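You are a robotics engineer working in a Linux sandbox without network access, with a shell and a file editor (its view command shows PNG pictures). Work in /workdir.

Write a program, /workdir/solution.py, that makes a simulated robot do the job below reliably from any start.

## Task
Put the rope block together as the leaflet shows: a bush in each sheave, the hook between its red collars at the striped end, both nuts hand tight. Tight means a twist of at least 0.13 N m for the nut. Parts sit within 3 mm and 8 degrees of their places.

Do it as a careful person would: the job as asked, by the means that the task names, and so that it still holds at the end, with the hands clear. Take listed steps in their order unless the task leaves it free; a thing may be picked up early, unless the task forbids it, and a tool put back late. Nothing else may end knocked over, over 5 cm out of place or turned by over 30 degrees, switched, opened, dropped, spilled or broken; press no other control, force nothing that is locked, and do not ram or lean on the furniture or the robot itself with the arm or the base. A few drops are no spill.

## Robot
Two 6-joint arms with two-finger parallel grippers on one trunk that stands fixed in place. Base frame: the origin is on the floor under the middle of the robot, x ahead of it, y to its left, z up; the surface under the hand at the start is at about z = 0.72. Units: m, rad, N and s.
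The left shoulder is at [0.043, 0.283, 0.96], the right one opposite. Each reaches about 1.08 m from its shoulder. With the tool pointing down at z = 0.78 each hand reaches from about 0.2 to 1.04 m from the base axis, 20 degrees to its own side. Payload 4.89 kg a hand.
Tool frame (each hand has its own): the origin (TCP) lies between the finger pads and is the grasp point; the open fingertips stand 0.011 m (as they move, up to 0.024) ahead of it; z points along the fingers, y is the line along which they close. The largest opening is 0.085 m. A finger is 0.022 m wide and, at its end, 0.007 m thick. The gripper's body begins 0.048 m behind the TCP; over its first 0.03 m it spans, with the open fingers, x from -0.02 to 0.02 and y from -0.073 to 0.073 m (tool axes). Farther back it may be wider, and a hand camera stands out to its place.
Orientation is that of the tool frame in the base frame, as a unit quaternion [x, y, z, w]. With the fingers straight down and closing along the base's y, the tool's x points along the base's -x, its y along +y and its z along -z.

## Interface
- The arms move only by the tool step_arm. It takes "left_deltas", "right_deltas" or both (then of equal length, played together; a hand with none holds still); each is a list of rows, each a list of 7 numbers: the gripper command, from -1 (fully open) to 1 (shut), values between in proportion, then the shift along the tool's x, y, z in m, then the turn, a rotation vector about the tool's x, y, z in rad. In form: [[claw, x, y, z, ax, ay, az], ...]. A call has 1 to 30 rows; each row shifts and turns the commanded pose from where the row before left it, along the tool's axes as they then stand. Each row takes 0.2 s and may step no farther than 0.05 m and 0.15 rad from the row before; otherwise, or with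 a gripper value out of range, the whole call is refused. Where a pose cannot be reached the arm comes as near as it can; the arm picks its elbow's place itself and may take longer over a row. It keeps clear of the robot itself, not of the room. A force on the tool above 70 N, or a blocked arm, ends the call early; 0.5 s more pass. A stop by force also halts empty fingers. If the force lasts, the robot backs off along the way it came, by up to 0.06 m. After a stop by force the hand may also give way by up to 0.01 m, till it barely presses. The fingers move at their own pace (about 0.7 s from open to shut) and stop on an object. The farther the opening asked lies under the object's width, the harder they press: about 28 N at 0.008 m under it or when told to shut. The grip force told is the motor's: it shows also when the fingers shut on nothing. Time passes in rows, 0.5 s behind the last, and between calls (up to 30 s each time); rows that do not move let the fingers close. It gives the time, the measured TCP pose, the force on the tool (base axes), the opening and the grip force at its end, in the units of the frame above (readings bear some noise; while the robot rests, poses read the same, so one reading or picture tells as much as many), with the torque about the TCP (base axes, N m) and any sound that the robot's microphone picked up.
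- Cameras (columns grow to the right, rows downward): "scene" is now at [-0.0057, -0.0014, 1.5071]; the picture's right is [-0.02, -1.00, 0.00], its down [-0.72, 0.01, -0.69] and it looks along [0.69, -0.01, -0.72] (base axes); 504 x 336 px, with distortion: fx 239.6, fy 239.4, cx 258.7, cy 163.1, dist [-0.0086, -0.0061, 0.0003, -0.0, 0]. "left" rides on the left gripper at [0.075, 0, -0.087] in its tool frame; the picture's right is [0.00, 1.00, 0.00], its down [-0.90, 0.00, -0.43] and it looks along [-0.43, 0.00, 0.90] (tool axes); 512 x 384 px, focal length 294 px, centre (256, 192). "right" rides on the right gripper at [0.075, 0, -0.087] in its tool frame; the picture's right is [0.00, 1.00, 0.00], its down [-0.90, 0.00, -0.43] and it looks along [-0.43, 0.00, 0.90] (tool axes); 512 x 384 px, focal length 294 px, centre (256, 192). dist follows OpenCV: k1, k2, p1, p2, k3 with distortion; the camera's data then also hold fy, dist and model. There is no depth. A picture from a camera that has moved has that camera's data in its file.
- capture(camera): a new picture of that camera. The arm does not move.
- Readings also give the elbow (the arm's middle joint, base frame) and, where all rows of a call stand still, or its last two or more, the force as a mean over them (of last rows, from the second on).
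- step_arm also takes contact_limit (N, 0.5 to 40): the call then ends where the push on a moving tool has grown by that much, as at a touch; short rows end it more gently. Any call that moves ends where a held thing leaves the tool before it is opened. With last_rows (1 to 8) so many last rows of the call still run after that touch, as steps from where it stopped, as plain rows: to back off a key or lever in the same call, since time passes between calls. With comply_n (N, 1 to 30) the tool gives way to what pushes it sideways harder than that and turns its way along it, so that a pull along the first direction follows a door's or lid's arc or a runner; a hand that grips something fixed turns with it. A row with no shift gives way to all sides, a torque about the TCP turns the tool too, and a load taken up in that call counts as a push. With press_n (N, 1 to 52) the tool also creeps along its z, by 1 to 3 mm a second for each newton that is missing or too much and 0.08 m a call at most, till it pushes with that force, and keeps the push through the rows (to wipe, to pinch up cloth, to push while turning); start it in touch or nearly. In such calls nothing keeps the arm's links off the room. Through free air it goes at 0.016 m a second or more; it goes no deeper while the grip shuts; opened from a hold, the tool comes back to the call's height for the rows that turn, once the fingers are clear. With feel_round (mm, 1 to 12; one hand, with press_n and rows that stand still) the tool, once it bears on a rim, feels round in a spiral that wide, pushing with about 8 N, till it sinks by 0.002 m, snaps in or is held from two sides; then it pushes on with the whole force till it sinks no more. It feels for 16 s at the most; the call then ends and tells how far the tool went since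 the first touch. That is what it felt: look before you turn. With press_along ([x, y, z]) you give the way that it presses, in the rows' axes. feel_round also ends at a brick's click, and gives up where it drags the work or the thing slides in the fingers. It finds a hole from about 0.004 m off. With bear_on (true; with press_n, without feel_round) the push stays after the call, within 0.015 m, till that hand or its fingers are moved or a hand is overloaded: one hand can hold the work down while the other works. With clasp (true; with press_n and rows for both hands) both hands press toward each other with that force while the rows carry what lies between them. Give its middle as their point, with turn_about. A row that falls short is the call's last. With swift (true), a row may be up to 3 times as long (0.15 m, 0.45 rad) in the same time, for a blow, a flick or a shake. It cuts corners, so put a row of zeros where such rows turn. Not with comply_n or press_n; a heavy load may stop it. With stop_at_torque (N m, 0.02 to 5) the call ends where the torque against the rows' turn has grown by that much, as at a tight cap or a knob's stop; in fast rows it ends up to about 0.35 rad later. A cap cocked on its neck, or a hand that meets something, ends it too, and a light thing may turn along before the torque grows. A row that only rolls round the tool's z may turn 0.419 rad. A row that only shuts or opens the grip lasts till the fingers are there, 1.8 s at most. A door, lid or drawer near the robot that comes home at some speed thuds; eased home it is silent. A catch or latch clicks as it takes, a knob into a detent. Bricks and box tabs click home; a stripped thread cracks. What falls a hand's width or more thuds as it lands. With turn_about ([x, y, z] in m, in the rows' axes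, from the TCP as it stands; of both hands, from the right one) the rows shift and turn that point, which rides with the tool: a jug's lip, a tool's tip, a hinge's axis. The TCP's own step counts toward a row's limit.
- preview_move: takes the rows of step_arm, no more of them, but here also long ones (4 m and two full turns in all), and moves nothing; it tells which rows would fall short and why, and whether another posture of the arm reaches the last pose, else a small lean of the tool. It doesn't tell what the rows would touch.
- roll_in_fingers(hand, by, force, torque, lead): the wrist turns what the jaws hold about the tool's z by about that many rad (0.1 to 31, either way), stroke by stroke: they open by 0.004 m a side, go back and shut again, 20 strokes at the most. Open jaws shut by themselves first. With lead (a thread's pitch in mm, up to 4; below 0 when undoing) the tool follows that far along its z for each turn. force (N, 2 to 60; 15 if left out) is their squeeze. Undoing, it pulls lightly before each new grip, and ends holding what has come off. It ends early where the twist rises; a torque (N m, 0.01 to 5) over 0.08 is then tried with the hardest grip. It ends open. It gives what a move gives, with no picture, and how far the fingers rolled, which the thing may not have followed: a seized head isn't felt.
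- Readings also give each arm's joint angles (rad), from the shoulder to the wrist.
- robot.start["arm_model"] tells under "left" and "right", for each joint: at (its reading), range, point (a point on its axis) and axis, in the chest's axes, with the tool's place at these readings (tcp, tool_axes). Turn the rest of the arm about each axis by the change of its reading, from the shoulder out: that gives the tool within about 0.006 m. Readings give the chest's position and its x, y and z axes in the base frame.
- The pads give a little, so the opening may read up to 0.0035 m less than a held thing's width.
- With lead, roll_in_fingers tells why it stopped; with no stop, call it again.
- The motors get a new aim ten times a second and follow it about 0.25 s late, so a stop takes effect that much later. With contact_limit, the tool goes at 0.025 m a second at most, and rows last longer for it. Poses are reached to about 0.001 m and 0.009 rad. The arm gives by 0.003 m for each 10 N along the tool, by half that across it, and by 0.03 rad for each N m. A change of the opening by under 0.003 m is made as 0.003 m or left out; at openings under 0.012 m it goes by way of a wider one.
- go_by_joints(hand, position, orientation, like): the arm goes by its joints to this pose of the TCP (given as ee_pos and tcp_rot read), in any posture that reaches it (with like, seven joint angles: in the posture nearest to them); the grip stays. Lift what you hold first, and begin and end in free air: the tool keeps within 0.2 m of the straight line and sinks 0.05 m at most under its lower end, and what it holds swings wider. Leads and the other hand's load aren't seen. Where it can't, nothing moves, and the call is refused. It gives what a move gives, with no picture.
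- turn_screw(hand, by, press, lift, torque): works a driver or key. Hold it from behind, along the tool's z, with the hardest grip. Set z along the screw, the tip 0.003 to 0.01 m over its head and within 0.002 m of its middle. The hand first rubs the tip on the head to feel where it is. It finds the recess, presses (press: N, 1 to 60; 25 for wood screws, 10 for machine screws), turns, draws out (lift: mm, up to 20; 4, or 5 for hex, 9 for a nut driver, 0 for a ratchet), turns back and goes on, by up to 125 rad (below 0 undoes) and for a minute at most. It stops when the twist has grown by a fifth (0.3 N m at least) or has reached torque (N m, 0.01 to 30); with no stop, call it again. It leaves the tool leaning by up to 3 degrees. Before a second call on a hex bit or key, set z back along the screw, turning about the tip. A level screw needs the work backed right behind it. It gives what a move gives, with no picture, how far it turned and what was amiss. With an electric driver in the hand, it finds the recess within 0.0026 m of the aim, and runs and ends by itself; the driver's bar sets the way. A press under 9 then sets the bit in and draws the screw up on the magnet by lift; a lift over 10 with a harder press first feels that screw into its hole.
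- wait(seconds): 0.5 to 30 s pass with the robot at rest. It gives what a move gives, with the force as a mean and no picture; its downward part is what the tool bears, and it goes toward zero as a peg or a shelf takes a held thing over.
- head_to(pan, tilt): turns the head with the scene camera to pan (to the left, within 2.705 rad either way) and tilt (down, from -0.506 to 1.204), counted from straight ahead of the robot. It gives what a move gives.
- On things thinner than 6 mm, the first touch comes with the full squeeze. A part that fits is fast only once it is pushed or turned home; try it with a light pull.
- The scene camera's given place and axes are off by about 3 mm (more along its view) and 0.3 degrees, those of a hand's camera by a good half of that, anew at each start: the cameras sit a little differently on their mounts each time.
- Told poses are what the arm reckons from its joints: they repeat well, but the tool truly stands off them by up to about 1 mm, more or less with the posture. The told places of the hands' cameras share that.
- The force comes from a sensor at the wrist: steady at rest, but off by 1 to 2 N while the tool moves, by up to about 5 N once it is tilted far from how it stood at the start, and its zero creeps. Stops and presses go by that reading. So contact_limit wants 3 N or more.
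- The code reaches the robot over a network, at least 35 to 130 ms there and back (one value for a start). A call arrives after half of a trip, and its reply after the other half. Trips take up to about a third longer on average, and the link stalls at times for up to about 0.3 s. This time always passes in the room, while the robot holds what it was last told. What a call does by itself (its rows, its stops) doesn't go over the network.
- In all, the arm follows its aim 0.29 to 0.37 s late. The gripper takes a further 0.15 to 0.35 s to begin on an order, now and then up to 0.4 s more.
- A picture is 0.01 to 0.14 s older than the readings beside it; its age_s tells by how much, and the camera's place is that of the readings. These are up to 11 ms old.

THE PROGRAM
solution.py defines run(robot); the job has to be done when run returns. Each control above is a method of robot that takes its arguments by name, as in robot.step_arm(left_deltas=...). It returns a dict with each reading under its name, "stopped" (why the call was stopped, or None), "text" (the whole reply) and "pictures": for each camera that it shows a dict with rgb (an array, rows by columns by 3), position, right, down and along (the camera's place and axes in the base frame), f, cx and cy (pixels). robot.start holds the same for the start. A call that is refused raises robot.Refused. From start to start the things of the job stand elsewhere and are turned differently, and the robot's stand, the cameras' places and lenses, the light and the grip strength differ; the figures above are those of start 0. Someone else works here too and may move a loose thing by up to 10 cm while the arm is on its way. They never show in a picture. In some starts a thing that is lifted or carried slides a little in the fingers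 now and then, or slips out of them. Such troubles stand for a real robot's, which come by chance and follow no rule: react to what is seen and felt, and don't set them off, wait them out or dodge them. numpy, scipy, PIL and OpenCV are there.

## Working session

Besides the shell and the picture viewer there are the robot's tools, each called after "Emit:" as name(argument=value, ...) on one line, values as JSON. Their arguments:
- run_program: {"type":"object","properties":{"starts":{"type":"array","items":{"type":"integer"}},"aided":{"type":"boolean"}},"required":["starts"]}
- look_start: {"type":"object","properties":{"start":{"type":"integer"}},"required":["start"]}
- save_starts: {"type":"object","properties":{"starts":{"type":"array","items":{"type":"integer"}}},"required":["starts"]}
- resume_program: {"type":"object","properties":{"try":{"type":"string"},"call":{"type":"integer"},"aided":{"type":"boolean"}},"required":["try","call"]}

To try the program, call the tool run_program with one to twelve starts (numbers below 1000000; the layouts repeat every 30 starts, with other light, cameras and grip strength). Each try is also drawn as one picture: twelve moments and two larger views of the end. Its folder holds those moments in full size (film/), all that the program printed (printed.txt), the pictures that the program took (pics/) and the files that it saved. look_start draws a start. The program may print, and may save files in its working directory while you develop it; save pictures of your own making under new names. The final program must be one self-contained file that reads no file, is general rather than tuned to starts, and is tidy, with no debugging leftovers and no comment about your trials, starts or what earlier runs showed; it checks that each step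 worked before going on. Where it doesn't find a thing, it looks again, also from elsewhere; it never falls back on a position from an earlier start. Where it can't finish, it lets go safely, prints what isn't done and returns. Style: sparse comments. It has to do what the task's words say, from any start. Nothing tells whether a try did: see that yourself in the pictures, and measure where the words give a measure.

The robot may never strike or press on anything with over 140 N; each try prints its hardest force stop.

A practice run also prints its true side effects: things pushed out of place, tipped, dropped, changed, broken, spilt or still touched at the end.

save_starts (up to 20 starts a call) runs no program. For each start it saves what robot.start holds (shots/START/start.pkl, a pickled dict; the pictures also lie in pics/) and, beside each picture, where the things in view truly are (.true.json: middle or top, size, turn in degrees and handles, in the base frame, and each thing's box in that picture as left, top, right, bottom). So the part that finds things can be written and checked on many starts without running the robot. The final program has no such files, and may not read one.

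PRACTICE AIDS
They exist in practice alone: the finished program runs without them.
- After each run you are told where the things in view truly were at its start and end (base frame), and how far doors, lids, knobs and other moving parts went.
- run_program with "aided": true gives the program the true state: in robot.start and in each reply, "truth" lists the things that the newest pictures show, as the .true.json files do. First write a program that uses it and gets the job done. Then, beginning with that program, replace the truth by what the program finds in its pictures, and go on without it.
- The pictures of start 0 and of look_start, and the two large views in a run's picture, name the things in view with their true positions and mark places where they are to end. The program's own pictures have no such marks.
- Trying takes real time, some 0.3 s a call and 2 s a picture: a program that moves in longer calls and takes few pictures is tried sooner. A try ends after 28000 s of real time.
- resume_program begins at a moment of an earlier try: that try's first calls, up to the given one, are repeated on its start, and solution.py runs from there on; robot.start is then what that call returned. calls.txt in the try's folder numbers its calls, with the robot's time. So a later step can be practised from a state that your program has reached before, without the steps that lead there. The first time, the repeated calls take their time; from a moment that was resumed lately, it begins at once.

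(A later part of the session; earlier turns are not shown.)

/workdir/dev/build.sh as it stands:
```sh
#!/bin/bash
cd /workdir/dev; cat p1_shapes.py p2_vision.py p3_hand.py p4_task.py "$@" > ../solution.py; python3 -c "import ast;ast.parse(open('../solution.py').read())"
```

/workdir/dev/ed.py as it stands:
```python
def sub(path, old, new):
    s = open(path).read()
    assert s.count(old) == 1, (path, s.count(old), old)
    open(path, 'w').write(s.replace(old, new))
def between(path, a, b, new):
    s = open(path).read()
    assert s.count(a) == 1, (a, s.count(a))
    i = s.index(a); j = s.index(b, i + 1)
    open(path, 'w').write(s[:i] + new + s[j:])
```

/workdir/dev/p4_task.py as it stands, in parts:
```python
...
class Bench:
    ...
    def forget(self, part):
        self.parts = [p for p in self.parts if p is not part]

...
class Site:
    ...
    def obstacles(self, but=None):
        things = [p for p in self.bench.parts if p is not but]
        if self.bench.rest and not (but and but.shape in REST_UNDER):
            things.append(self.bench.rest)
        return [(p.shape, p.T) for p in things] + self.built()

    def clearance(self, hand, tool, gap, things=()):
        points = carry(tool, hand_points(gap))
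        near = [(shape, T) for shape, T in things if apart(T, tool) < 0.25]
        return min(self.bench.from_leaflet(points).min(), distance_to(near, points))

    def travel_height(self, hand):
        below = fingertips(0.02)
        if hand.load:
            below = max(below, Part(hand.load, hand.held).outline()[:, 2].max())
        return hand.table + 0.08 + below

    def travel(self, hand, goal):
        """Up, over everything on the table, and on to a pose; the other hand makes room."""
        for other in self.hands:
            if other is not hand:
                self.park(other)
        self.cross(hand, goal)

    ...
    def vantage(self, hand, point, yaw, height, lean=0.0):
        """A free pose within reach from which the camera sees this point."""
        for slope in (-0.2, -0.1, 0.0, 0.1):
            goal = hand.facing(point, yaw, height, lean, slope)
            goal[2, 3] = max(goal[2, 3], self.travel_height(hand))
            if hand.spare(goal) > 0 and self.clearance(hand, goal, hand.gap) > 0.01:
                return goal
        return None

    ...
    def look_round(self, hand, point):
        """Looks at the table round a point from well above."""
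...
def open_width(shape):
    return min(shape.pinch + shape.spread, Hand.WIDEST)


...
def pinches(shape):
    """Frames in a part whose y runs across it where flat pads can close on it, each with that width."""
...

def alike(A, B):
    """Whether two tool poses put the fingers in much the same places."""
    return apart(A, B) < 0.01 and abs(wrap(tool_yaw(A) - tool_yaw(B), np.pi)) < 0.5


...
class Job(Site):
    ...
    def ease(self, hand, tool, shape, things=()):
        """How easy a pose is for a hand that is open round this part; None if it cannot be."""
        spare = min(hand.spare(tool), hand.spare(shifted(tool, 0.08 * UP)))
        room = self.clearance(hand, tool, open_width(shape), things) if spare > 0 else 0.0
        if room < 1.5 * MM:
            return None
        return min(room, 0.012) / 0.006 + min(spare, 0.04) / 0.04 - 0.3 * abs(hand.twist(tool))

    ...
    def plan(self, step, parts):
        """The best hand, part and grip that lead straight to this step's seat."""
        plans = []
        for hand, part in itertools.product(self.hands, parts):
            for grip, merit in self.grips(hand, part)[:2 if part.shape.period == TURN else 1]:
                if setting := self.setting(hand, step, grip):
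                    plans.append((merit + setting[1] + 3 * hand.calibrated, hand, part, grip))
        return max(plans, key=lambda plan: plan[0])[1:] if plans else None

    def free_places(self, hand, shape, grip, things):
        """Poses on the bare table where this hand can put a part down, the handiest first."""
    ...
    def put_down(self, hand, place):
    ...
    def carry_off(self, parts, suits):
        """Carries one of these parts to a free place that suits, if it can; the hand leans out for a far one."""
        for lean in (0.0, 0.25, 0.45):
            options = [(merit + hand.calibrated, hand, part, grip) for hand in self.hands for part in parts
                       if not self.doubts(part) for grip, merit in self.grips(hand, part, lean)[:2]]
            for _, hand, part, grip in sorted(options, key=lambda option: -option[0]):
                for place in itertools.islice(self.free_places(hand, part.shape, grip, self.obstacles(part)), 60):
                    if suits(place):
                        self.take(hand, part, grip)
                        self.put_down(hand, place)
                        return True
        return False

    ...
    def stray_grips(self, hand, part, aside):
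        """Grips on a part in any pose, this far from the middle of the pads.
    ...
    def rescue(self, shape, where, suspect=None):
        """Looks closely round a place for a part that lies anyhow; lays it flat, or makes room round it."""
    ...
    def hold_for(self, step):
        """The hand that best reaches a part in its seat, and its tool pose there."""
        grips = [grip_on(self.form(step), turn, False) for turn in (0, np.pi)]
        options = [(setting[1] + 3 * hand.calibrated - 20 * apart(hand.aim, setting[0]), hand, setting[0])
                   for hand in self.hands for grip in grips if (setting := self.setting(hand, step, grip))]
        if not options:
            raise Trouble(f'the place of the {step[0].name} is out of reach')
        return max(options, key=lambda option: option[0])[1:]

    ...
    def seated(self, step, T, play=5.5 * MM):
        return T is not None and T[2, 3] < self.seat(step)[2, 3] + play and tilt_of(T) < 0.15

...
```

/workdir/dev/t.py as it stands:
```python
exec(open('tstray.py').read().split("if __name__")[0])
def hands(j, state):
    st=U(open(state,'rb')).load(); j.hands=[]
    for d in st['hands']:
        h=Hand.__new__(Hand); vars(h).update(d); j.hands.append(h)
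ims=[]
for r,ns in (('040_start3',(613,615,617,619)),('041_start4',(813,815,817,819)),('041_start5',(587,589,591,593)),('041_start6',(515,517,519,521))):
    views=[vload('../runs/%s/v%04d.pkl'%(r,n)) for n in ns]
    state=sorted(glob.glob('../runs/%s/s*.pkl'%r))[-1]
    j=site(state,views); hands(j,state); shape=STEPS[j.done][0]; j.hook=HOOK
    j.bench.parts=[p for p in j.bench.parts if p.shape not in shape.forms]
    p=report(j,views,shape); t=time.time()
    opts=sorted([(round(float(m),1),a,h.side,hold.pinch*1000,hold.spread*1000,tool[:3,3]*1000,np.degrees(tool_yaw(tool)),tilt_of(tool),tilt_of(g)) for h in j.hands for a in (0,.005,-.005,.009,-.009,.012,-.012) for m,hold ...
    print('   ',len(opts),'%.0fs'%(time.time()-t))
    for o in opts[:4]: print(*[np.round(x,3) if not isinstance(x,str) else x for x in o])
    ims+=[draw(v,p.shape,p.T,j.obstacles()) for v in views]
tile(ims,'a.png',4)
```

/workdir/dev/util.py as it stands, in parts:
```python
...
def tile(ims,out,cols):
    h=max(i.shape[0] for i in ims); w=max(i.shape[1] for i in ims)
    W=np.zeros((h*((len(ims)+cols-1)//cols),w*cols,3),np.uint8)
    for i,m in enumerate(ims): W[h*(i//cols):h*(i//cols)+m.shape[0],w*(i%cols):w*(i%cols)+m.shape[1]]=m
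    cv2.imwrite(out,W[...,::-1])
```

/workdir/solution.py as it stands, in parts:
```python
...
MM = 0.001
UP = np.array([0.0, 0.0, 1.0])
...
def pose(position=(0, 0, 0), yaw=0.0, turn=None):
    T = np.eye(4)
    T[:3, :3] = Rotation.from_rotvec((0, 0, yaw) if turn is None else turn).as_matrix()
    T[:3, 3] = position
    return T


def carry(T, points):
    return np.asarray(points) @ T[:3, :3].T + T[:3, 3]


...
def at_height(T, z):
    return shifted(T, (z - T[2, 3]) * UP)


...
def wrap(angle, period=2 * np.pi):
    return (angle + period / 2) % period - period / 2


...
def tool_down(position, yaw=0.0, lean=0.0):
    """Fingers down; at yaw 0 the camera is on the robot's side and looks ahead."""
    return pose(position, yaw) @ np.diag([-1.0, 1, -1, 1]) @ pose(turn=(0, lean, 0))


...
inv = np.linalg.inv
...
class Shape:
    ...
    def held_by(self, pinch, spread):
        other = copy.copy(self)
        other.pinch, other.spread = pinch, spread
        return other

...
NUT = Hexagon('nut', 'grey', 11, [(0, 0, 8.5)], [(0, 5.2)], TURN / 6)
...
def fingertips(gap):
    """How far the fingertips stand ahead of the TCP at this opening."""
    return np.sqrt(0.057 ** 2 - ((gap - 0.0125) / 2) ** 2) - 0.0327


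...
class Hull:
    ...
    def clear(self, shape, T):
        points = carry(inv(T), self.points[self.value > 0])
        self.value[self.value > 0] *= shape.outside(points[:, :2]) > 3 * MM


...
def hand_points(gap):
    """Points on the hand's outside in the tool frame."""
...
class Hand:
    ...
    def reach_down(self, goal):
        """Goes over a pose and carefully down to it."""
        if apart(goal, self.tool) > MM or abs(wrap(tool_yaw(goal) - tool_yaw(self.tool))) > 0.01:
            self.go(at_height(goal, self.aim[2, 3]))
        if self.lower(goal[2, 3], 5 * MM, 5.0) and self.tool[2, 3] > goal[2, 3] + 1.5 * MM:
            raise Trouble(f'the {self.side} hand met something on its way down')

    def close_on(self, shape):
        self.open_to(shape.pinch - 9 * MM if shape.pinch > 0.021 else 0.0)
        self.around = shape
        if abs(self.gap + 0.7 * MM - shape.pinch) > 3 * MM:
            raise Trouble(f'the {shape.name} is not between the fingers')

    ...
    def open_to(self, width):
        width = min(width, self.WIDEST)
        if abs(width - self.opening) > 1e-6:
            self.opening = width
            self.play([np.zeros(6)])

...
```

```bash
cd /workdir/dev && ./build.sh && cd .. && wc -l solution.py && awk 'length>120 {print FILENAME": "FNR}' solution.py; python3 -m pyflakes solution.py 2>&1 | head; python3 -m pycodestyle --max-line-length=120 solution.py 2>&1 | head; python3 - <<'E'
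import ast,re
src=open('solution.py').read(); t=ast.parse(src)
names=[n.name for n in ast.walk(t) if isinstance(n,(ast.FunctionDef,ast.ClassDef))]
names+=[x.id for n in t.body if isinstance(n,ast.Assign) for tg in n.targets for x in ast.walk(tg) if isinstance(x,ast.Name)]
print('used once:',[n for n in names if len(re.findall(r'\b'+n+r'\b',src))<2])
attrs={n.attr for n in ast.walk(t) if isinstance(n,ast.Attribute) and isinstance(n.ctx,ast.Store)}
loads={n.attr for n in ast.walk(t) if isinstance(n,ast.Attribute) and isinstance(n.ctx,ast.Load)}
print('stored only:',attrs-loads)
for f in ast.walk(t):
    if isinstance(f,ast.FunctionDef):
        st={n.id for n in ast.walk(f) if isinstance(n,ast.Name) and isinstance(n.ctx,ast.Store)}|{a.arg for a in f.args.args}
        ld={n.id for n in ast.walk(f) if isinstance(n,ast.Name) and isinstance(n.ctx,ast.Load)}
        u=st-ld-{'_','self'}
        if u: print(f.name,u)
E
grep -n "#" solution.py; sed -n '/def stray_grips/,/def find_parts/p' solution.py
```

```text
1892 solution.py
python3.13: No module named pyflakes
python3.13: No module named pycodestyle
used once: ['run', 'UPTURNED_HOOK']
stored only: set()
clearance {'hand'}
16:# ---------------------------------------------------------------- poses
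73:# ---------------------------------------------------------------- the parts
86:        # Round spots (x, y, width) by which it can be lifted if there is no room at its handle.
276:# The leaflet's steps: the part, its pin, and the height of its seat over the table.
290:# ---------------------------------------------------------------- seeing
725:# ---------------------------------------------------------------- moving
924:        # The picture gives the finer axes; only the tool's own position turns true with the wrist.
960:# ---------------------------------------------------------------- the table
963:# Ways to look over the table: the height, a shift along it and a turn of the camera.
1064:# ---------------------------------------------------------------- getting about and looking
1321:# ---------------------------------------------------------------- the job
1323:# Twists in N m: a nut that has come down, and a tight one. The last is for a block that turns along.
1380:    # -- choosing grips and places
1444:    # -- taking a part and putting it down
1508:    # -- parts that have fallen badly
1532:                        # Held by its faces, it can only be set down on its rim again.
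1594:    # -- putting it on
1675:    # -- parts that are on their pins
1746:            # What earlier swivels have left over is allowed for.
1752:    # -- the steps in their order
    def stray_grips(self, hand, part, aside):
        """Grips on a part in any pose, this far from the middle of the pads.

        Each comes as its merit, the hold, the tool pose, and the grip for laying the part flat.
        """
        shape, things = part.shape, [*self.obstacles(), (part.shape, part.T)]
        for (middle, width), lean in itertools.product(pinches(shape), (0.0, 0.25, -0.25, 0.45, -0.45)):
            across, centre = (part.T @ middle)[:3, 1], (part.T @ middle)[:3, 3]
            low, yaw = centre - UP * abs(across[2]) * width / 2, np.arctan2(-across[0], across[1])
            if abs(across[2]) > 0.5:
                continue
            for depth, spread in itertools.product(np.array([8, 6, 4, 3, 2, 1]) * MM, (14 * MM, 8 * MM)):
                hold = shape.held_by(width * np.hypot(*across[:2]), spread)
                back = pose((aside, 0, depth - fingertips(hold.pinch)))
                tool = tool_down(low, yaw, -lean) @ back
                if carry(tool, hand_points(hold.pinch))[:, 2].min() < hand.table - 1.3 * MM:
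                    continue
                if (merit := self.ease(hand, tool, hold, things)) is not None:
                    merit += 200 * (depth + spread) - 40 * np.linalg.norm((middle[:3, 3] - shape.middle)[:2])
                    merit -= 0.5 * abs(lean) + 5 * abs(across[2]) + 4 * sum(alike(tool, T) for T in self.failed_grips)
                    axis = tool[:3, :3].T @ part.T[:3, 2]
                    if abs(axis[1]) > 0.7:
                        # Held by its faces, it can only be set down on its rim again.
                        yield merit - 10, hold, tool, tool_down(shape.width / 2 * UP, 0, -lean) @ back
                    else:
                        needed = wrap(np.arctan2(-axis[0], -axis[2]), np.pi)
                        possible = np.clip(needed, -0.7, 0.45)
                        grip = middle @ tool_down((0, 0, 0), 0, -possible) @ back
                        yield merit - 4 * abs(needed - possible), hold, tool, grip
                    break

    def lay_flat(self, stray):
        """Lifts a part out of any pose and lays it flat in the open, if there is a grip for that."""
        things, options = [*self.obstacles(), (stray.shape, stray.T)], []
        for aside in np.array([0, 7, -7, 12, -12]) * MM:
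            if all(option[0] < 0 for option in options):
                options += [(merit + hand.calibrated, hand, *rest) for hand in self.hands
                            for merit, *rest in self.stray_grips(hand, stray, aside)]
        for _, hand, hold, tool, grip in sorted(options, key=lambda option: -option[0])[:12]:
            for place in self.free_places(hand, stray.shape, grip, things):
                self.failed_grips.append(tool)
                hand.open_to(open_width(hold))
                self.travel(hand, at_height(tool, self.travel_height(hand)))
                hand.reach_down(tool)
                hand.close_on(hold)
                hand.load, hand.held, self.taken = stray.shape, inv(grip), place
                self.put_down(hand, place)
                self.failed_grips.clear()
                self.bench.forget(place)
                self.look_round(hand, place.T[:3, 3])
                return True
        return False

    def rescue(self, shape, where, suspect=None):
        """Looks closely round a place for a part that lies anyhow; lays it flat, or makes room round it."""
        views, step = self.views_round(where), STEPS[self.done]
        if suspect:
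            self.bench.parts = [part for part in self.bench.parts if not same(part, suspect)]
            self.doubted = [part for part in self.doubted if not same(part, suspect)]
        elif not self.lacks(shape):
            return
        stray = self.find_stray(views, shape, where)
        if stray.score < 0.6:
            return
        on_its_pin = stray.shape is self.form(step) and apart(stray.T, self.seat(step)) < 3 * MM
        if on_its_pin and (shape is NUT or self.seated(step, stray.T)) or self.lay_flat(stray):
            return
        body = carry(stray.T, stray.shape.solid)
        beside = [part for part in self.bench.parts if distance_to([(part.shape, part.T)], body) < 0.035]
        self.bench.parts.append(stray)
        self.doubted.append(stray)
        if not self.carry_off(beside, lambda place: apart(place.T, stray.T) > 0.12):
            raise Trouble(f'the {shape.name} is out of reach')

    def find_parts(self, shape):
```

```bash
cd /workdir/dev && cat > /tmp/e.py <<'E'
from ed import *
s=open('p4_task.py').read()
s=s.replace('def clearance(self, hand, tool','def clearance(self, tool').replace('self.clearance(hand, ','self.clearance(')
open('p4_task.py','w').write(s)
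sub('p4_task.py','# What earlier swivels have left over is allowed for.','# Overshoot by what the swivels so far have left over.')
between('p4_task.py','    def stray_grips(self','    def rescue(self','''    def stray_grips(self, hand, part, aside):
        """Grips on a part in any pose, this far from the middle of the pads.

        Each comes as its merit, the hold, the tool pose, and the grip for laying the part flat.
        """
        shape, things = part.shape, [*self.obstacles(), (part.shape, part.T)]
        for (middle, width), lean in itertools.product(pinches(shape), (0.0, 0.25, -0.25, 0.45, -0.45)):
            across, centre = (part.T @ middle)[:3, 1], (part.T @ middle)[:3, 3]
            if abs(across[2]) > 0.5:
                continue
            tips = tool_down(centre - UP * abs(across[2]) * width / 2, np.arctan2(-across[0], across[1]), -lean)
            flat, cost = laying(part, middle, tips, lean)
            cost += 40 * np.linalg.norm((middle[:3, 3] - shape.middle)[:2]) + 0.5 * abs(lean) + 5 * abs(across[2])
            for depth, spread in itertools.product(np.array([8, 6, 4, 3, 2, 1]) * MM, (14 * MM, 8 * MM)):
                hold = shape.held_by(width * np.hypot(*across[:2]), spread)
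                back = pose((aside, 0, depth - fingertips(hold.pinch)))
                tool = tips @ back
                if carry(tool, hand_points(hold.pinch))[:, 2].min() < hand.table - 1.3 * MM:
                    continue
                if (merit := self.ease(hand, tool, hold, things)) is not None:
                    cost += 4 * sum(alike(tool, T) for T in self.failed_grips)
                    yield merit + 200 * (depth + spread) - cost, hold, tool, flat @ back
                    break

    def lay_flat(self, stray):
        """Lifts a part out of any pose and lays it flat in the open, if there is a grip for that."""
        things, options = [*self.obstacles(), (stray.shape, stray.T)], []
        for aside in np.array([0, 7, -7, 12, -12]) * MM:
            if all(option[0] < 0 for option in options):
                options += [(merit + hand.calibrated, hand, *rest) for hand in self.hands
                            for merit, *rest in self.stray_grips(hand, stray, aside)]
        for _, hand, hold, tool, grip in best_first(options)[:12]:
            for place in self.free_places(hand, stray.shape, grip, things):
                self.failed_grips.append(tool)
                hand.open_to(open_width(hold))
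                self.travel(hand, at_height(tool, self.travel_height(hand)))
                hand.reach_down(tool)
                hand.close_on(hold)
                hand.load, hand.held, self.taken = stray.shape, inv(grip), place
                self.put_down(hand, place)
                self.failed_grips.clear()
                self.bench.forget(place)
                self.look_round(hand, place.T[:3, 3])
                return True
        return False

''')
sub('p4_task.py','''def alike(A, B):''','''def laying(part, middle, tips, lean):
    """The fingertips' pose in a flat part's frame that lays a tilted part down best, and a cost for what is left."""
    axis = tips[:3, :3].T @ part.T[:3, 2]
    if abs(axis[1]) > 0.7:
        # Held by its faces, it can only be set down on its rim again.
        return tool_down(part.shape.width / 2 * UP, 0, -lean), 10.0
    needed = wrap(np.arctan2(-axis[0], -axis[2]), np.pi)
    possible = np.clip(needed, -0.7, 0.45)
    return middle @ tool_down((0, 0, 0), 0, -possible), 4 * abs(needed - possible)


def best_first(options):
    """Options that each begin with their merit."""
    return sorted(options, key=lambda option: -option[0])


def alike(A, B):''')
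sub('p4_task.py','in sorted(options, key=lambda option: -option[0]):','in best_first(options):')
sub('p4_task.py','return max(plans, key=lambda plan: plan[0])[1:] if plans else None','return best_first(plans)[0][1:] if plans else None')
sub('p4_task.py','return max(options, key=lambda option: option[0])[1:]','return best_first(options)[0][1:]')
sub('p4_task.py','''        if on_its_pin and (shape is NUT or self.seated(step, stray.T)) or self.lay_flat(stray):
''','''        if (on_its_pin and (shape is NUT or self.seated(step, stray.T))) or self.lay_flat(stray):
''')
E
PYTHONPATH=. python3 /tmp/e.py && python3 t.py | cut -c1-120 && ./build.sh && awk 'length>120 {print FILENAME": "FNR}' ../solution.py; grep -n "clearance(" ../solution.py; for i in 1_shapes 2_vision 3_hand 4_task; do cp p$i.py old/p${i}_v045.py; done; md5sum ../solution.py
```

```text
 collar       score 0.90 tilt 89 at [781.25  69.48 731.68] ('err', array([-0.75, -0.52,  0.68]), 'tilt', 90) 3s filled 0
    72 5s
2.4 0.012 left 23.982 14.0 [761.55  74.72 745.81] -14.876 0.45 0.7
2.2 0.012 left 23.899 14.0 [761.56  74.76 745.18] -15.0 0.45 0.7
2.0 0.012 right 23.899 14.0 [761.56  74.76 745.18] -15.0 0.45 0.7
1.5 0.012 left 23.982 8.0 [765.71  73.61 745.69] -14.876 0.25 0.7
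 bush         score 0.89 tilt 3 at [708.62 -79.36 732.32] ('err', array([-0.38, -0.36,  0.32]), 'tilt', 0) 12s filled 0.
    0 31s
 bush         score 0.95 tilt 90 at [663.76 -51.85 729.9 ] ('err', array([-0.24, -0.85, -0.1 ]), 'tilt', 90) 4s filled 0
    57 9s
2.4 0.012 right 19.599 14.0 [645.78 -62.49 745.44] 30.629 0.45 0.7
2.2 0.012 right 19.599 14.0 [649.46 -60.32 746.37] 30.629 0.25 0.7
2.1 0.012 left 19.599 14.0 [645.78 -62.49 745.44] 30.629 0.45 0.7
1.7 0.012 right 19.462 14.0 [649.46 -60.31 745.34] 30.622 0.25 0.7
 spacer       score 0.84 tilt 89 at [635.35 -95.73 729.05] ('err', array([-0.65, -0.73,  0.05]), 'tilt', 90) 14s filled 
    366 7s
3.2 -0.009 left 17.984 14.0 [634.79 -96.61 747.2 ] -122.99 0.45 0.7
2.9 -0.012 left 17.984 14.0 [ 631.21 -102.12  747.37] -122.99 0.25 0.7
2.9 -0.009 right 17.984 14.0 [634.79 -96.61 747.2 ] -122.99 0.45 0.7
2.7 -0.009 left 17.929 14.0 [635.26 -95.88 748.58] -122.813 0.45 0.7
1096:    def clearance(self, tool, gap, things=()):
1142:            if hand.spare(goal) > 0 and self.clearance(goal, hand.gap) > 0.01:
1202:            if self.clearance(goal, hand.gap) < 0.01:
1411:        room = self.clearance(tool, open_width(shape), things) if spare > 0 else 0.0
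1435:                if all(hand.spare(T) > 0 and self.clearance(T, open_width(NUT)) > 6 * MM
1612:                if hand.spare(T) < 0 or self.clearance(T, hand.gap) < 0.01:
bab7f96d6608aa8cc247d01ffc63ef29  ../solution.py
```

Emit:
run_program(starts=[154,155,156,157,158,159,160,161,162,163,164,165])

```text
start 154: the program ran to its end; ended at 1141 s after 489 calls; force stops 0; side effects: none; picture: runs/045_start154/film.png
truly, at the start (base frame, m): back cheek middle [0.683, -0.061, 0.75], turned -59.0 degrees; middle plate middle [0.762, 0.302, 0.736], turned -101.0 degrees; front cheek middle [0.857, 0.264, 0.736], turned -101.0 degrees; sheave middle [0.7, 0.169, 0.728], turned 17.0 degrees; bronze bush middle [0.637, -0.193, 0.728], turned -71.0 degrees; long spacer middle [0.555, -0.191, 0.728], turned -54.0 degrees; hook collar middle [0.786, -0.157, 0.726], turned -108.0 degrees; sheave middle [0.605, 0.185, 0.728], turned -103.0 degrees; bronze bush middle [0.587, -0.146, 0.728], turned -121.0 degrees; long spacer middle [0.796, 0.082, 0.728], turned -78.0 degrees; hook collar middle [0.683, -0.172, 0.726], turned -82.0 degrees; hook middle [0.814, -0.272, 0.727], turned 90.0 degrees; nut middle [0.643, -0.341, 0.725], turned -62.0 degrees; nut middle [0.61, -0.289, 0.725], turned -57.0 degrees; plate rest middle [0.809, 0.282, 0.727], turned -101.0 degrees; leaflet middle [1.031, -0.066, 0.853], turned -70.0 degrees
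truly, at the end (base frame, m): back cheek middle [0.682, -0.062, 0.75], turned -60.0 degrees; middle plate middle [0.669, -0.04, 0.743], turned -60.0 degrees; front cheek middle [0.681, -0.062, 0.764], turned -60.0 degrees; hook collar middle [0.71, -0.112, 0.756], turned -139.0 degrees; hook collar middle [0.71, -0.112, 0.73], turned -157.0 degrees; hook middle [0.733, -0.148, 0.743], turned -59.0 degrees; nut middle [0.711, -0.112, 0.771], turned 26.0 degrees; stove leg middle [0.677, 0.795, 0.808], turned -90.0 degrees; stove leg middle [0.732, 0.795, 0.808], turned -90.0 degrees; pan ring middle [0.785, 0.645, 0.724], turned -90.0 degrees
Looking again: the sheave is not where it was.
The rope block is put together and both nuts are hand tight.

start 155: the program ran to its end; ended at 1233 s after 526 calls; force stops 0; side effects: none; picture: runs/045_start155/film.png
truly, at the start (base frame, m): back cheek middle [0.669, 0.004, 0.75], turned 117.0 degrees; middle plate middle [0.726, 0.173, 0.736], turned -88.0 degrees; front cheek middle [0.826, 0.157, 0.736], turned -88.0 degrees; sheave middle [0.75, 0.304, 0.728], turned -107.0 degrees; bronze bush middle [0.713, -0.175, 0.728], turned -105.0 degrees; long spacer middle [0.858, 0.042, 0.728], turned 164.0 degrees; hook collar middle [0.843, -0.011, 0.726], turned -78.0 degrees; sheave middle [0.666, 0.321, 0.728], turned -82.0 degrees; bronze bush middle [0.569, -0.205, 0.728], turned -118.0 degrees; long spacer middle [0.884, -0.169, 0.728], turned 80.0 degrees; hook collar middle [0.65, -0.151, 0.726], turned -116.0 degrees; hook middle [0.8, -0.155, 0.727], turned -110.0 degrees; nut middle [0.682, -0.296, 0.725], turned -118.0 degrees; nut middle [0.751, -0.251, 0.725], turned -128.0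 degrees; plate rest middle [0.776, 0.164, 0.727], turned -88.0 degrees
truly, at the end (base frame, m): back cheek middle [0.669, 0.004, 0.75], turned 118.0 degrees; middle plate middle [0.68, -0.018, 0.743], turned 118.0 degrees; front cheek middle [0.669, 0.004, 0.764], turned 118.0 degrees; sheave middle [0.672, -0.003, 0.732], turned -169.0 degrees; sheave middle [0.672, -0.003, 0.753], turned -151.0 degrees; hook middle [0.621, 0.092, 0.743], turned 118.0 degrees; nut middle [0.642, 0.055, 0.771], turned -22.0 degrees; nut middle [0.696, -0.048, 0.771], turned -92.0 degrees; stove leg middle [0.677, 0.845, 0.808], turned -90.0 degrees
Looking again: the spacer is not where it was.
Looking again: the hook has slid in the fingers.
Looking again: the sheave slipped out of the fingers.
The rope block is put together and both nuts are hand tight.

start 156: the program ran to its end; ended at 1215 s after 546 calls; force stops 0; side effects: none; picture: runs/045_start156/film.png
truly, at the start (base frame, m): back cheek middle [0.647, -0.047, 0.75], turned 12.0 degrees; middle plate middle [0.724, 0.211, 0.736], turned -110.0 degrees; front cheek middle [0.811, 0.159, 0.736], turned -110.0 degrees; sheave middle [0.627, 0.067, 0.728], turned 73.0 degrees; bronze bush middle [0.57, -0.195, 0.728], turned -82.0 degrees; long spacer middle [0.64, -0.396, 0.728], turned 19.0 degrees; hook collar middle [0.636, -0.169, 0.726], turned -67.0 degrees; sheave middle [0.607, 0.186, 0.728], turned -158.0 degrees; bronze bush middle [0.736, -0.303, 0.728], turned -89.0 degrees; long spacer middle [0.803, -0.143, 0.728], turned -126.0 degrees; hook collar middle [0.696, -0.273, 0.726], turned -80.0 degrees; hook middle [0.822, -0.258, 0.727], turned -87.0 degrees; nut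 middle [0.667, -0.233, 0.725], turned -91.0 degrees; nut middle [0.714, -0.386, 0.725], turned 129.0 degrees; plate rest middle [0.767, 0.184, 0.727], turned -110.0 degrees
truly, at the end (base frame, m): back cheek middle [0.647, -0.048, 0.75], turned 12.0 degrees; middle plate middle [0.623, -0.053, 0.743], turned 12.0 degrees; front cheek middle [0.647, -0.048, 0.764], turned 12.0 degrees; hook middle [0.745, -0.027, 0.743], turned 11.0 degrees; nut middle [0.59, -0.059, 0.771], turned -31.0 degrees; pan ring middle [0.785, 0.595, 0.724], turned -90.0 degrees; leg holder middle [0.735, 0.73, 0.738], turned -90.0 degrees
Looking again: the collar is not where it was.
Looking again: the bush slipped out of the fingers.
Looking again: the bush slipped out of the fingers.
Looking again: the nut has slid in the fingers.
The rope block is put together and both nuts are hand tight.

start 157: the program ran to its end; ended at 1160 s after 471 calls; force stops 0; side effects: none; picture: runs/045_start157/film.png
truly, at the start (base frame, m): back cheek middle [0.732, -0.003, 0.75], turned -92.0 degrees; middle plate middle [0.712, 0.274, 0.736], turned -82.0 degrees; front cheek middle [0.814, 0.268, 0.736], turned -82.0 degrees; sheave middle [0.67, 0.144, 0.728], turned 19.0 degrees; bronze bush middle [0.712, -0.183, 0.728], turned -76.0 degrees; long spacer middle [0.669, -0.107, 0.728], turned -50.0 degrees; hook collar middle [0.838, -0.079, 0.726], turned -116.0 degrees; sheave middle [0.608, 0.309, 0.728], turned -80.0 degrees; bronze bush middle [0.583, -0.27, 0.728], turned -67.0 degrees; long spacer middle [0.613, -0.007, 0.728], turned -102.0 degrees; hook collar middle [0.694, -0.27, 0.726], turned -76.0 degrees; hook middle [0.811, -0.194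, 0.727], turned -100.0 degrees; nut middle [0.628, -0.242, 0.725], turned -94.0 degrees; nut middle [0.698, -0.35, 0.725], turned -123.0 degrees; plate rest middle [0.763, 0.27, 0.727], turned -82.0 degrees
truly, at the end (base frame, m): back cheek middle [0.729, -0.005, 0.75], turned -94.0 degrees; middle plate middle [0.731, 0.02, 0.743], turned -94.0 degrees; front cheek middle [0.729, -0.005, 0.764], turned -94.0 degrees; hook middle [0.724, -0.106, 0.743], turned -92.0 degrees; nut middle [0.733, 0.053, 0.771], turned -24.0 degrees; stove leg middle [0.677, 0.795, 0.808], turned -90.0 degrees; pan ring middle [0.785, 0.645, 0.724], turned -90.0 degrees; plate rest middle [0.763, 0.27, 0.727], turned -82.0 degrees
The rope block is put together and both nuts are hand tight.

start 158: the program ran to its end; ended at 1155 s after 472 calls; force stops 0; side effects: none; picture: runs/045_start158/film.png
truly, at the start (base frame, m): back cheek middle [0.631, -0.02, 0.75], turned -115.0 degrees; middle plate middle [0.755, 0.18, 0.736], turned -89.0 degrees; front cheek middle [0.856, 0.162, 0.736], turned -89.0 degrees; sheave middle [0.594, 0.169, 0.728], turned -70.0 degrees; bronze bush middle [0.667, -0.193, 0.728], turned -61.0 degrees; long spacer middle [0.745, -0.389, 0.728], turned -140.0 degrees; hook collar middle [0.745, -0.1, 0.726], turned -63.0 degrees; sheave middle [0.672, 0.296, 0.728], turned -90.0 degrees; bronze bush middle [0.738, -0.287, 0.728], turned -57.0 degrees; long spacer middle [0.788, -0.012, 0.728], turned -65.0 degrees; hook collar middle [0.698, -0.145, 0.726], turned 156.0 degrees; hook middle [0.831, -0.255, 0.727], turned -102.0 degrees; nut middle [0.621, -0.347, 0.725], turned -29.0 degrees; nut middle [0.742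, -0.225, 0.725], turned -54.0 degrees; plate rest middle [0.806, 0.17, 0.727], turned -89.0 degrees
truly, at the end (base frame, m): back cheek middle [0.63, -0.02, 0.75], turned -118.0 degrees; middle plate middle [0.641, 0.002, 0.743], turned -118.0 degrees; front cheek middle [0.629, -0.021, 0.764], turned -118.0 degrees; sheave middle [0.634, -0.014, 0.732], turned -53.0 degrees; sheave middle [0.633, -0.013, 0.753], turned 152.0 degrees; hook middle [0.585, -0.11, 0.743], turned -117.0 degrees; nut middle [0.603, -0.072, 0.771], turned 30.0 degrees; stove leg middle [0.677, 0.795, 0.808], turned -90.0 degrees; pan ring middle [0.785, 0.645, 0.724], turned -90.0 degrees
The rope block is put together and both nuts are hand tight.

start 159: the program ran to its end; ended at 1099 s after 477 calls; force stops 0; side effects: none; picture: runs/045_start159/film.png
truly, at the start (base frame, m): back cheek middle [0.678, 0.053, 0.75], turned -167.0 degrees; middle plate middle [0.743, 0.195, 0.736], turned -62.0 degrees; front cheek middle [0.841, 0.225, 0.736], turned -62.0 degrees; sheave middle [0.632, 0.194, 0.728], turned 43.0 degrees; bronze bush middle [0.61, -0.097, 0.728], turned -97.0 degrees; hook collar middle [0.632, -0.043, 0.726], turned -78.0 degrees; sheave middle [0.756, 0.391, 0.728], turned -177.0 degrees; bronze bush middle [0.674, -0.133, 0.728], turned -121.0 degrees; long spacer middle [0.738, -0.079, 0.728], turned -47.0 degrees; hook collar middle [0.701, -0.198, 0.726], turned -60.0 degrees; hook middle [0.813, -0.202, 0.727], turned -117.0 degrees; nut middle [0.622, -0.268, 0.725], turned 13.0 degrees; nut middle [0.568, -0.294, 0.725], turned 41.0 degrees; plate rest middle [0.793, 0.209, 0.727], turned -62.0 degrees; pan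 ring middle [0.785, 0.695, 0.724], turned -90.0 degrees
truly, at the end (base frame, m): back cheek middle [0.674, 0.051, 0.75], turned -168.0 degrees; middle plate middle [0.699, 0.057, 0.743], turned -168.0 degrees; front cheek middle [0.673, 0.052, 0.764], turned -168.0 degrees; hook middle [0.576, 0.028, 0.743], turned -167.0 degrees; stove leg middle [0.677, 0.845, 0.808], turned -90.0 degrees
The rope block is put together and both nuts are hand tight.

start 160: the program ran to its end; ended at 1240 s after 521 calls; force stops 0; side effects: none; picture: runs/045_start160/film.png
truly, at the start (base frame, m): back cheek middle [0.768, -0.063, 0.75], turned 46.0 degrees; middle plate middle [0.736, 0.219, 0.736], turned -93.0 degrees; front cheek middle [0.834, 0.193, 0.736], turned -93.0 degrees; sheave middle [0.609, 0.16, 0.728], turned -167.0 degrees; bronze bush middle [0.692, -0.268, 0.728], turned -73.0 degrees; long spacer middle [0.742, -0.363, 0.728], turned -170.0 degrees; hook collar middle [0.693, -0.207, 0.726], turned -114.0 degrees; sheave middle [0.726, 0.329, 0.728], turned -65.0 degrees; bronze bush middle [0.623, -0.249, 0.728], turned -116.0 degrees; long spacer middle [0.641, 0.038, 0.728], turned 129.0 degrees; hook collar middle [0.752, -0.266, 0.726], turned -61.0 degrees; hook middle [0.859, -0.247, 0.727], turned -94.0 degrees; nut middle [0.766, -0.193, 0.725], turned -51.0 degrees; nut middle [0.675, -0.354, 0.725], turned -122.0 degrees; plate rest middle [0.785, 0.205, 0.727], turned -93.0 degrees
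truly, at the end (base frame, m): back cheek middle [0.769, -0.064, 0.75], turned 45.0 degrees; middle plate middle [0.752, -0.082, 0.743], turned 45.0 degrees; front cheek middle [0.77, -0.064, 0.764], turned 45.0 degrees; sheave middle [0.763, -0.07, 0.732], turned -153.0 degrees; long spacer middle [0.728, -0.105, 0.753], turned -125.0 degrees; sheave middle [0.763, -0.069, 0.753], turned -20.0 degrees; long spacer middle [0.728, -0.105, 0.732], turned 157.0 degrees; hook middle [0.838, 0.009, 0.743], turned 48.0 degrees; nut middle [0.81, -0.023, 0.771], turned 27.0 degrees; nut middle [0.728, -0.105, 0.771], turned -39.0 degrees; stove leg middle [0.677, 0.795, 0.808], turned -90.0 degrees; pan ring middle [0.785, 0.645, 0.724], turned -90.0 degrees
Looking again: the spacer is not where it was.
Looking again: the front cheek has slid in the fingers.
Looking again: the nut slipped out of the fingers.
The rope block is put together and both nuts are hand tight.

start 161: the program ran to its end; ended at 1297 s after 579 calls; force stops 0; side effects: none; picture: runs/045_start161/film.png
truly, at the start (base frame, m): back cheek middle [0.808, 0.189, 0.75], turned -43.0 degrees; middle plate middle [0.713, 0.421, 0.736], turned -95.0 degrees; front cheek middle [0.811, 0.393, 0.736], turned -95.0 degrees; sheave middle [0.61, 0.21, 0.728], turned -126.0 degrees; bronze bush middle [0.692, 0.065, 0.728], turned -16.0 degrees; long spacer middle [0.691, 0.24, 0.728], turned -164.0 degrees; hook collar middle [0.767, 0.082, 0.726], turned -72.0 degrees; sheave middle [0.6, 0.405, 0.728], turned -93.0 degrees; bronze bush middle [0.61, -0.021, 0.728], turned -89.0 degrees; long spacer middle [0.657, 0.135, 0.728], turned 56.0 degrees; hook collar middle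 [0.727, -0.044, 0.726], turned -95.0 degrees; hook middle [0.817, -0.098, 0.727], turned -95.0 degrees; nut middle [0.773, -0.182, 0.725], turned -78.0 degrees; nut middle [0.748, -0.112, 0.725], turned -6.0 degrees; plate rest middle [0.762, 0.406, 0.727], turned -95.0 degrees
truly, at the end (base frame, m): back cheek middle [0.807, 0.189, 0.75], turned -43.0 degrees; middle plate middle [0.789, 0.206, 0.743], turned -43.0 degrees; front cheek middle [0.807, 0.189, 0.764], turned -43.0 degrees; sheave middle [0.802, 0.194, 0.753], turned -154.0 degrees; hook collar middle [0.849, 0.15, 0.73], turned -99.0 degrees; sheave middle [0.802, 0.195, 0.732], turned -139.0 degrees; hook middle [0.882, 0.122, 0.743], turned -42.0 degrees; nut middle [0.85, 0.15, 0.771], turned 2.0 degrees; nut middle [0.765, 0.229, 0.771], turned 65.0 degrees; plate rest middle [0.761, 0.406, 0.727], turned -95.0 degrees
Looking again: the sheave is not where it was.
Looking again: the spacer slipped out of the fingers.
Looking again: the spacer is not where it was.
The rope block is put together and both nuts are hand tight.

start 162: the program ran to its end; ended at 1136 s after 514 calls; force stops 0; side effects: none; picture: runs/045_start162/film.png
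truly, at the start (base frame, m): back cheek middle [0.716, 0.325, 0.75], turned -43.0 degrees; middle plate middle [0.505, 0.539, 0.736], turned -81.0 degrees; front cheek middle [0.607, 0.536, 0.736], turned -81.0 degrees; sheave middle [0.6, 0.261, 0.728], turned 145.0 degrees; bronze bush middle [0.728, 0.081, 0.728], turned -75.0 degrees; long spacer middle [0.941, 0.336, 0.728], turned 104.0 degrees; hook collar middle [0.709, 0.157, 0.726], turned -36.0 degrees; sheave middle [0.466, 0.416, 0.728], turned -55.0 degrees; bronze bush middle [0.831, 0.13, 0.728], turned -62.0 degrees; long spacer middle [0.989, 0.04, 0.728], turned -83.0 degrees; hook collar middle [0.86, 0.158, 0.726], turned -48.0 degrees; hook middle [0.886, 0.246, 0.727], turned -24.0 degrees; nut middle [0.804, 0.088, 0.725], turned -79.0 degrees; nut middle [0.822, 0.018, 0.725], turned -22.0 degrees; plate rest middle [0.556, 0.537, 0.727], turned -81.0 degrees
truly, at the end (base frame, m): back cheek middle [0.716, 0.321, 0.75], turned -44.0 degrees; middle plate middle [0.698, 0.338, 0.743], turned -44.0 degrees; front cheek middle [0.716, 0.32, 0.764], turned -44.0 degrees; sheave middle [0.71, 0.326, 0.732], turned 101.0 degrees; hook collar middle [0.758, 0.281, 0.73], turned -64.0 degrees; sheave middle [0.71, 0.326, 0.753], turned -113.0 degrees; hook middle [0.789, 0.252, 0.743], turned -44.0 degrees; nut middle [0.674, 0.361, 0.771], turned -44.0 degrees; nut middle [0.758, 0.281, 0.771], turned 10.0 degrees; plate rest middle [0.557, 0.537, 0.727], turned -81.0 degrees
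Looking again: the nut is not where it was.
The rope block is put together and both nuts are hand tight.

start 163: the program ran to its end; ended at 1467 s after 651 calls; force stops 0; side effects: none; picture: runs/045_start163/film.png
truly, at the start (base frame, m): back cheek middle [0.806, 0.092, 0.75], turned 84.0 degrees; middle plate middle [0.702, 0.321, 0.736], turned -85.0 degrees; front cheek middle [0.803, 0.31, 0.736], turned -85.0 degrees; sheave middle [0.633, 0.099, 0.728], turned -157.0 degrees; bronze bush middle [0.624, -0.16, 0.728], turned -61.0 degrees; long spacer middle [0.715, 0.064, 0.728], turned 84.0 degrees; hook collar middle [0.633, -0.091, 0.726], turned -82.0 degrees; sheave middle [0.594, 0.276, 0.728], turned -111.0 degrees; bronze bush middle [0.729, -0.216, 0.728], turned -67.0 degrees; long spacer middle [0.664, -0.002, 0.728], turned 180.0 degrees; hook collar middle [0.663, -0.209, 0.726], turned -94.0 degrees; hook middle [0.823, -0.149, 0.727], turned 0.0 degrees; nut middle [0.569, -0.182, 0.725], turned -84.0 degrees; nut middle [0.706, -0.167, 0.725], turned -82.0 degrees; plate rest middle [0.753, 0.315, 0.727], turned -85.0 degrees
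truly, at the end (base frame, m): back cheek middle [0.806, 0.094, 0.75], turned 84.0 degrees; middle plate middle [0.804, 0.069, 0.743], turned 84.0 degrees; front cheek middle [0.807, 0.094, 0.764], turned 84.0 degrees; sheave middle [0.805, 0.087, 0.753], turned 126.0 degrees; sheave middle [0.806, 0.086, 0.732], turned 152.0 degrees; hook middle [0.816, 0.194, 0.743], turned 84.0 degrees; nut middle [0.8, 0.036, 0.771], turned -8.0 degrees; nut middle [0.812, 0.152, 0.771], turned 1.0 degrees; plate rest middle [0.753, 0.315, 0.727], turned -85.0 degrees; stove leg middle [0.677, 0.845, 0.808], turned -90.0 degrees
Looking again: the collar is not where it was.
Looking again: the collar slipped out of the fingers.
Looking again: the spacer has slid in the fingers.
Looking again: the spacer has slid in the fingers.
Looking again: the sheave has slid in the fingers.
Looking again: the middle plate has slid in the fingers.
Looking again: the hook slipped out of the fingers.
Looking again: the sheave slipped out of the fingers.
The rope block is put together and both nuts are hand tight.

start 164: the program ran to its end; ended at 1148 s after 480 calls; force stops 0; side effects: none; picture: runs/045_start164/film.png
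truly, at the start (base frame, m): back cheek middle [0.698, 0.043, 0.75], turned -63.0 degrees; middle plate middle [0.73, 0.304, 0.736], turned -62.0 degrees; front cheek middle [0.828, 0.333, 0.736], turned -62.0 degrees; sheave middle [0.617, 0.178, 0.728], turned 69.0 degrees; bronze bush middle [0.571, -0.131, 0.728], turned -89.0 degrees; long spacer middle [0.637, -0.08, 0.728], turned -26.0 degrees; hook collar middle [0.709, -0.127, 0.726], turned -108.0 degrees; sheave middle [0.607, 0.315, 0.728], turned -118.0 degrees; bronze bush middle [0.615, -0.182, 0.728], turned -94.0 degrees; long spacer middle [0.719, -0.34, 0.728], turned 107.0 degrees; hook collar middle [0.688, -0.197, 0.726], turned -99.0 degrees; hook middle [0.793, -0.173, 0.727], turned 87.0 degrees; nut middle [0.725, -0.237, 0.725], turned -123.0 degrees; plate rest middle [0.779, 0.318, 0.727], turned -62.0 degrees; leaflet middle [1.03, -0.082, 0.853], turned -110.0 degrees
truly, at the end (base frame, m): back cheek middle [0.699, 0.043, 0.75], turned -63.0 degrees; middle plate middle [0.688, 0.065, 0.743], turned -63.0 degrees; front cheek middle [0.699, 0.043, 0.764], turned -64.0 degrees; sheave middle [0.695, 0.05, 0.732], turned 180.0 degrees; hook middle [0.743, -0.047, 0.743], turned -66.0 degrees; nut middle [0.725, -0.009, 0.771], turned -86.0 degrees; plate rest middle [0.779, 0.318, 0.727], turned -62.0 degrees; stove leg middle [0.677, 0.845, 0.808], turned -90.0 degrees
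Looking again: the bush is not where it was.
The rope block is put together and both nuts are hand tight.

start 165: the program ran to its end; ended at 1164 s after 475 calls; force stops 0; side effects: none; picture: runs/045_start165/film.png
truly, at the start (base frame, m): back cheek middle [0.732, 0.011, 0.75], turned 166.0 degrees; middle plate middle [0.75, 0.317, 0.736], turned -123.0 degrees; front cheek middle [0.822, 0.246, 0.736], turned -123.0 degrees; sheave middle [0.591, 0.176, 0.728], turned -94.0 degrees; bronze bush middle [0.67, -0.16, 0.728], turned 14.0 degrees; long spacer middle [0.619, 0.062, 0.728], turned -60.0 degrees; hook collar middle [0.715, -0.106, 0.726], turned -80.0 degrees; sheave middle [0.603, 0.355, 0.728], turned -68.0 degrees; bronze bush middle [0.568, -0.169, 0.728], turned -8.0 degrees; long spacer middle [0.588, 0.109, 0.728], turned 128.0 degrees; hook collar middle [0.624, -0.086, 0.726], turned -104.0 degrees; hook middle [0.829, -0.189, 0.727], turned -59.0 degrees; nut middle [0.744, -0.27, 0.725], turned -101.0 degrees; nut middle [0.721, -0.207, 0.725], turned -92.0 degrees; plate rest middle [0.786, 0.281, 0.727], turned -123.0 degrees
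truly, at the end (base frame, m): back cheek middle [0.732, 0.01, 0.75], turned 165.0 degrees; middle plate middle [0.756, 0.004, 0.743], turned 165.0 degrees; front cheek middle [0.732, 0.01, 0.764], turned 165.0 degrees; hook middle [0.635, 0.035, 0.743], turned 165.0 degrees; nut middle [0.788, -0.005, 0.771], turned -32.0 degrees; stove leg middle [0.677, 0.845, 0.808], turned -90.0 degrees
The rope block is put together and both nuts are hand tight.
```

```bash
cd /workdir/dev && for f in e2 e3 e4; do echo "--- $f"; head -c 1500 $f.py; done; tail -8 ../runs/045_start163/calls.txt | cut -c1-300; cat > t3.py <<'E'
import glob,sys,cv2,numpy as np,json,re
from util import tile
ims=[]
for d in sorted(glob.glob('../runs/%s_start*'%sys.argv[1])):
    fs=sorted(glob.glob(d+'/pics/*.png'),key=lambda f:int(re.findall(r'(\d+)_',f.split('/')[-1])[0]))
    im=cv2.imread(fs[-1])[...,::-1].copy(); im=(255*(im/255.)**0.8).astype(np.uint8)
    cv2.putText(im,d[-8:],(5,20),0,0.6,(255,0,255),2); ims.append(im)
tile(ims,'a.png',4)
E
python3 t3.py 045
```

```text
--- e2
_work2 = Job.work
def _recheck(self):
    _work2(self)
    _say('hook swing %.1f' % np.degrees(self.find_hook()[1]))
    for step in NUT_STEPS:
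        T = self.on_pin(step); y0 = wrap(yaw_of(T) - yaw_of(self.block), NUT.period)
        hand = self.take_hold(step, at_height(T, self.seat(step)[2, 3])); hand.let_go(); n = _N['calls']
        self.tighten(hand); n = _N['calls'] - n; hand.let_go()
        T = self.on_pin(step)
        _say('recheck: calls', n, 'turned %.1f' % np.degrees(wrap(yaw_of(T) - yaw_of(self.block) - y0, NUT.period)))
Job.work = _recheck
--- e3
def run(robot):
    job = _resume(robot, '/workdir/runs/017_start13/s0093.pkl')
    np.set_printoptions(precision=2)
    hand = job.hands[0]
    nominal = pose((0.075, 0, -0.087)); nominal[:3, :3] = hand.camera[:3, :3]
    for p, yaw, lean in [((0.8, 0.08, 0.85), 0, 0), ((0.8, 0.08, 0.85), 0.7, 0), ((0.8, 0.08, 0.85), 1.5, 0), ((0.8, 0.08, 0.85), 2.2, 0), ((0.8, 0.08, 0.85), -1.5, 0), ((0.8, 0.08, 0.85), -2.6, 0), ((0.6, 0.08, 0.95), 0, 0.3), ((0.6, 0.08, 0.95), 0, -0.3), ((0.6, 0.4, 0.85), 0, 0), ((0.6, -0.2, 0.85), 0, 0)]:
        job.cross(hand, tool_down(p, yaw, lean))
        v = _look(hand)
        N = hand.tool @ nominal
        r = Rotation.from_matrix(v.told[:3, :3] @ N[:3, :3].T).as_rotvec()
        print(p, yaw, lean, 'o', (v.told - N)[:3, 3] * 1000, 'rot base (mrad)', r * 1000, 'tool', r @ hand.tool[:3, :3] * 1000)
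    print({k: v for k, v in hand.picture.items() if k != 'rgb'}, hand.reading('tcp_rot'))
--- e4
def run(robot):
    job = _resume(robot, '/workdir/runs/017_start1/s0363.pkl')
    for h in job.hands: h.camera[:3, 3] = (0.075, 0, -0.087)
    for step in NUT_STEPS: job.persist(job.do, step)
    job.persist(job.point_hook)
    for step in NUT_STEPS: job.persist(job.make_tight, step)
    print(np.degrees(job.find_hook()[1]))
644 1441.8 s roll_in_fingers
645 1445.9 s step_arm
646 1459.3 s roll_in_fingers
647 1460.4 s step_arm
648 1462.1 s step_arm
649 1463.5 s step_arm
650 1463.6 s capture
651 1467.2 s step_arm
```

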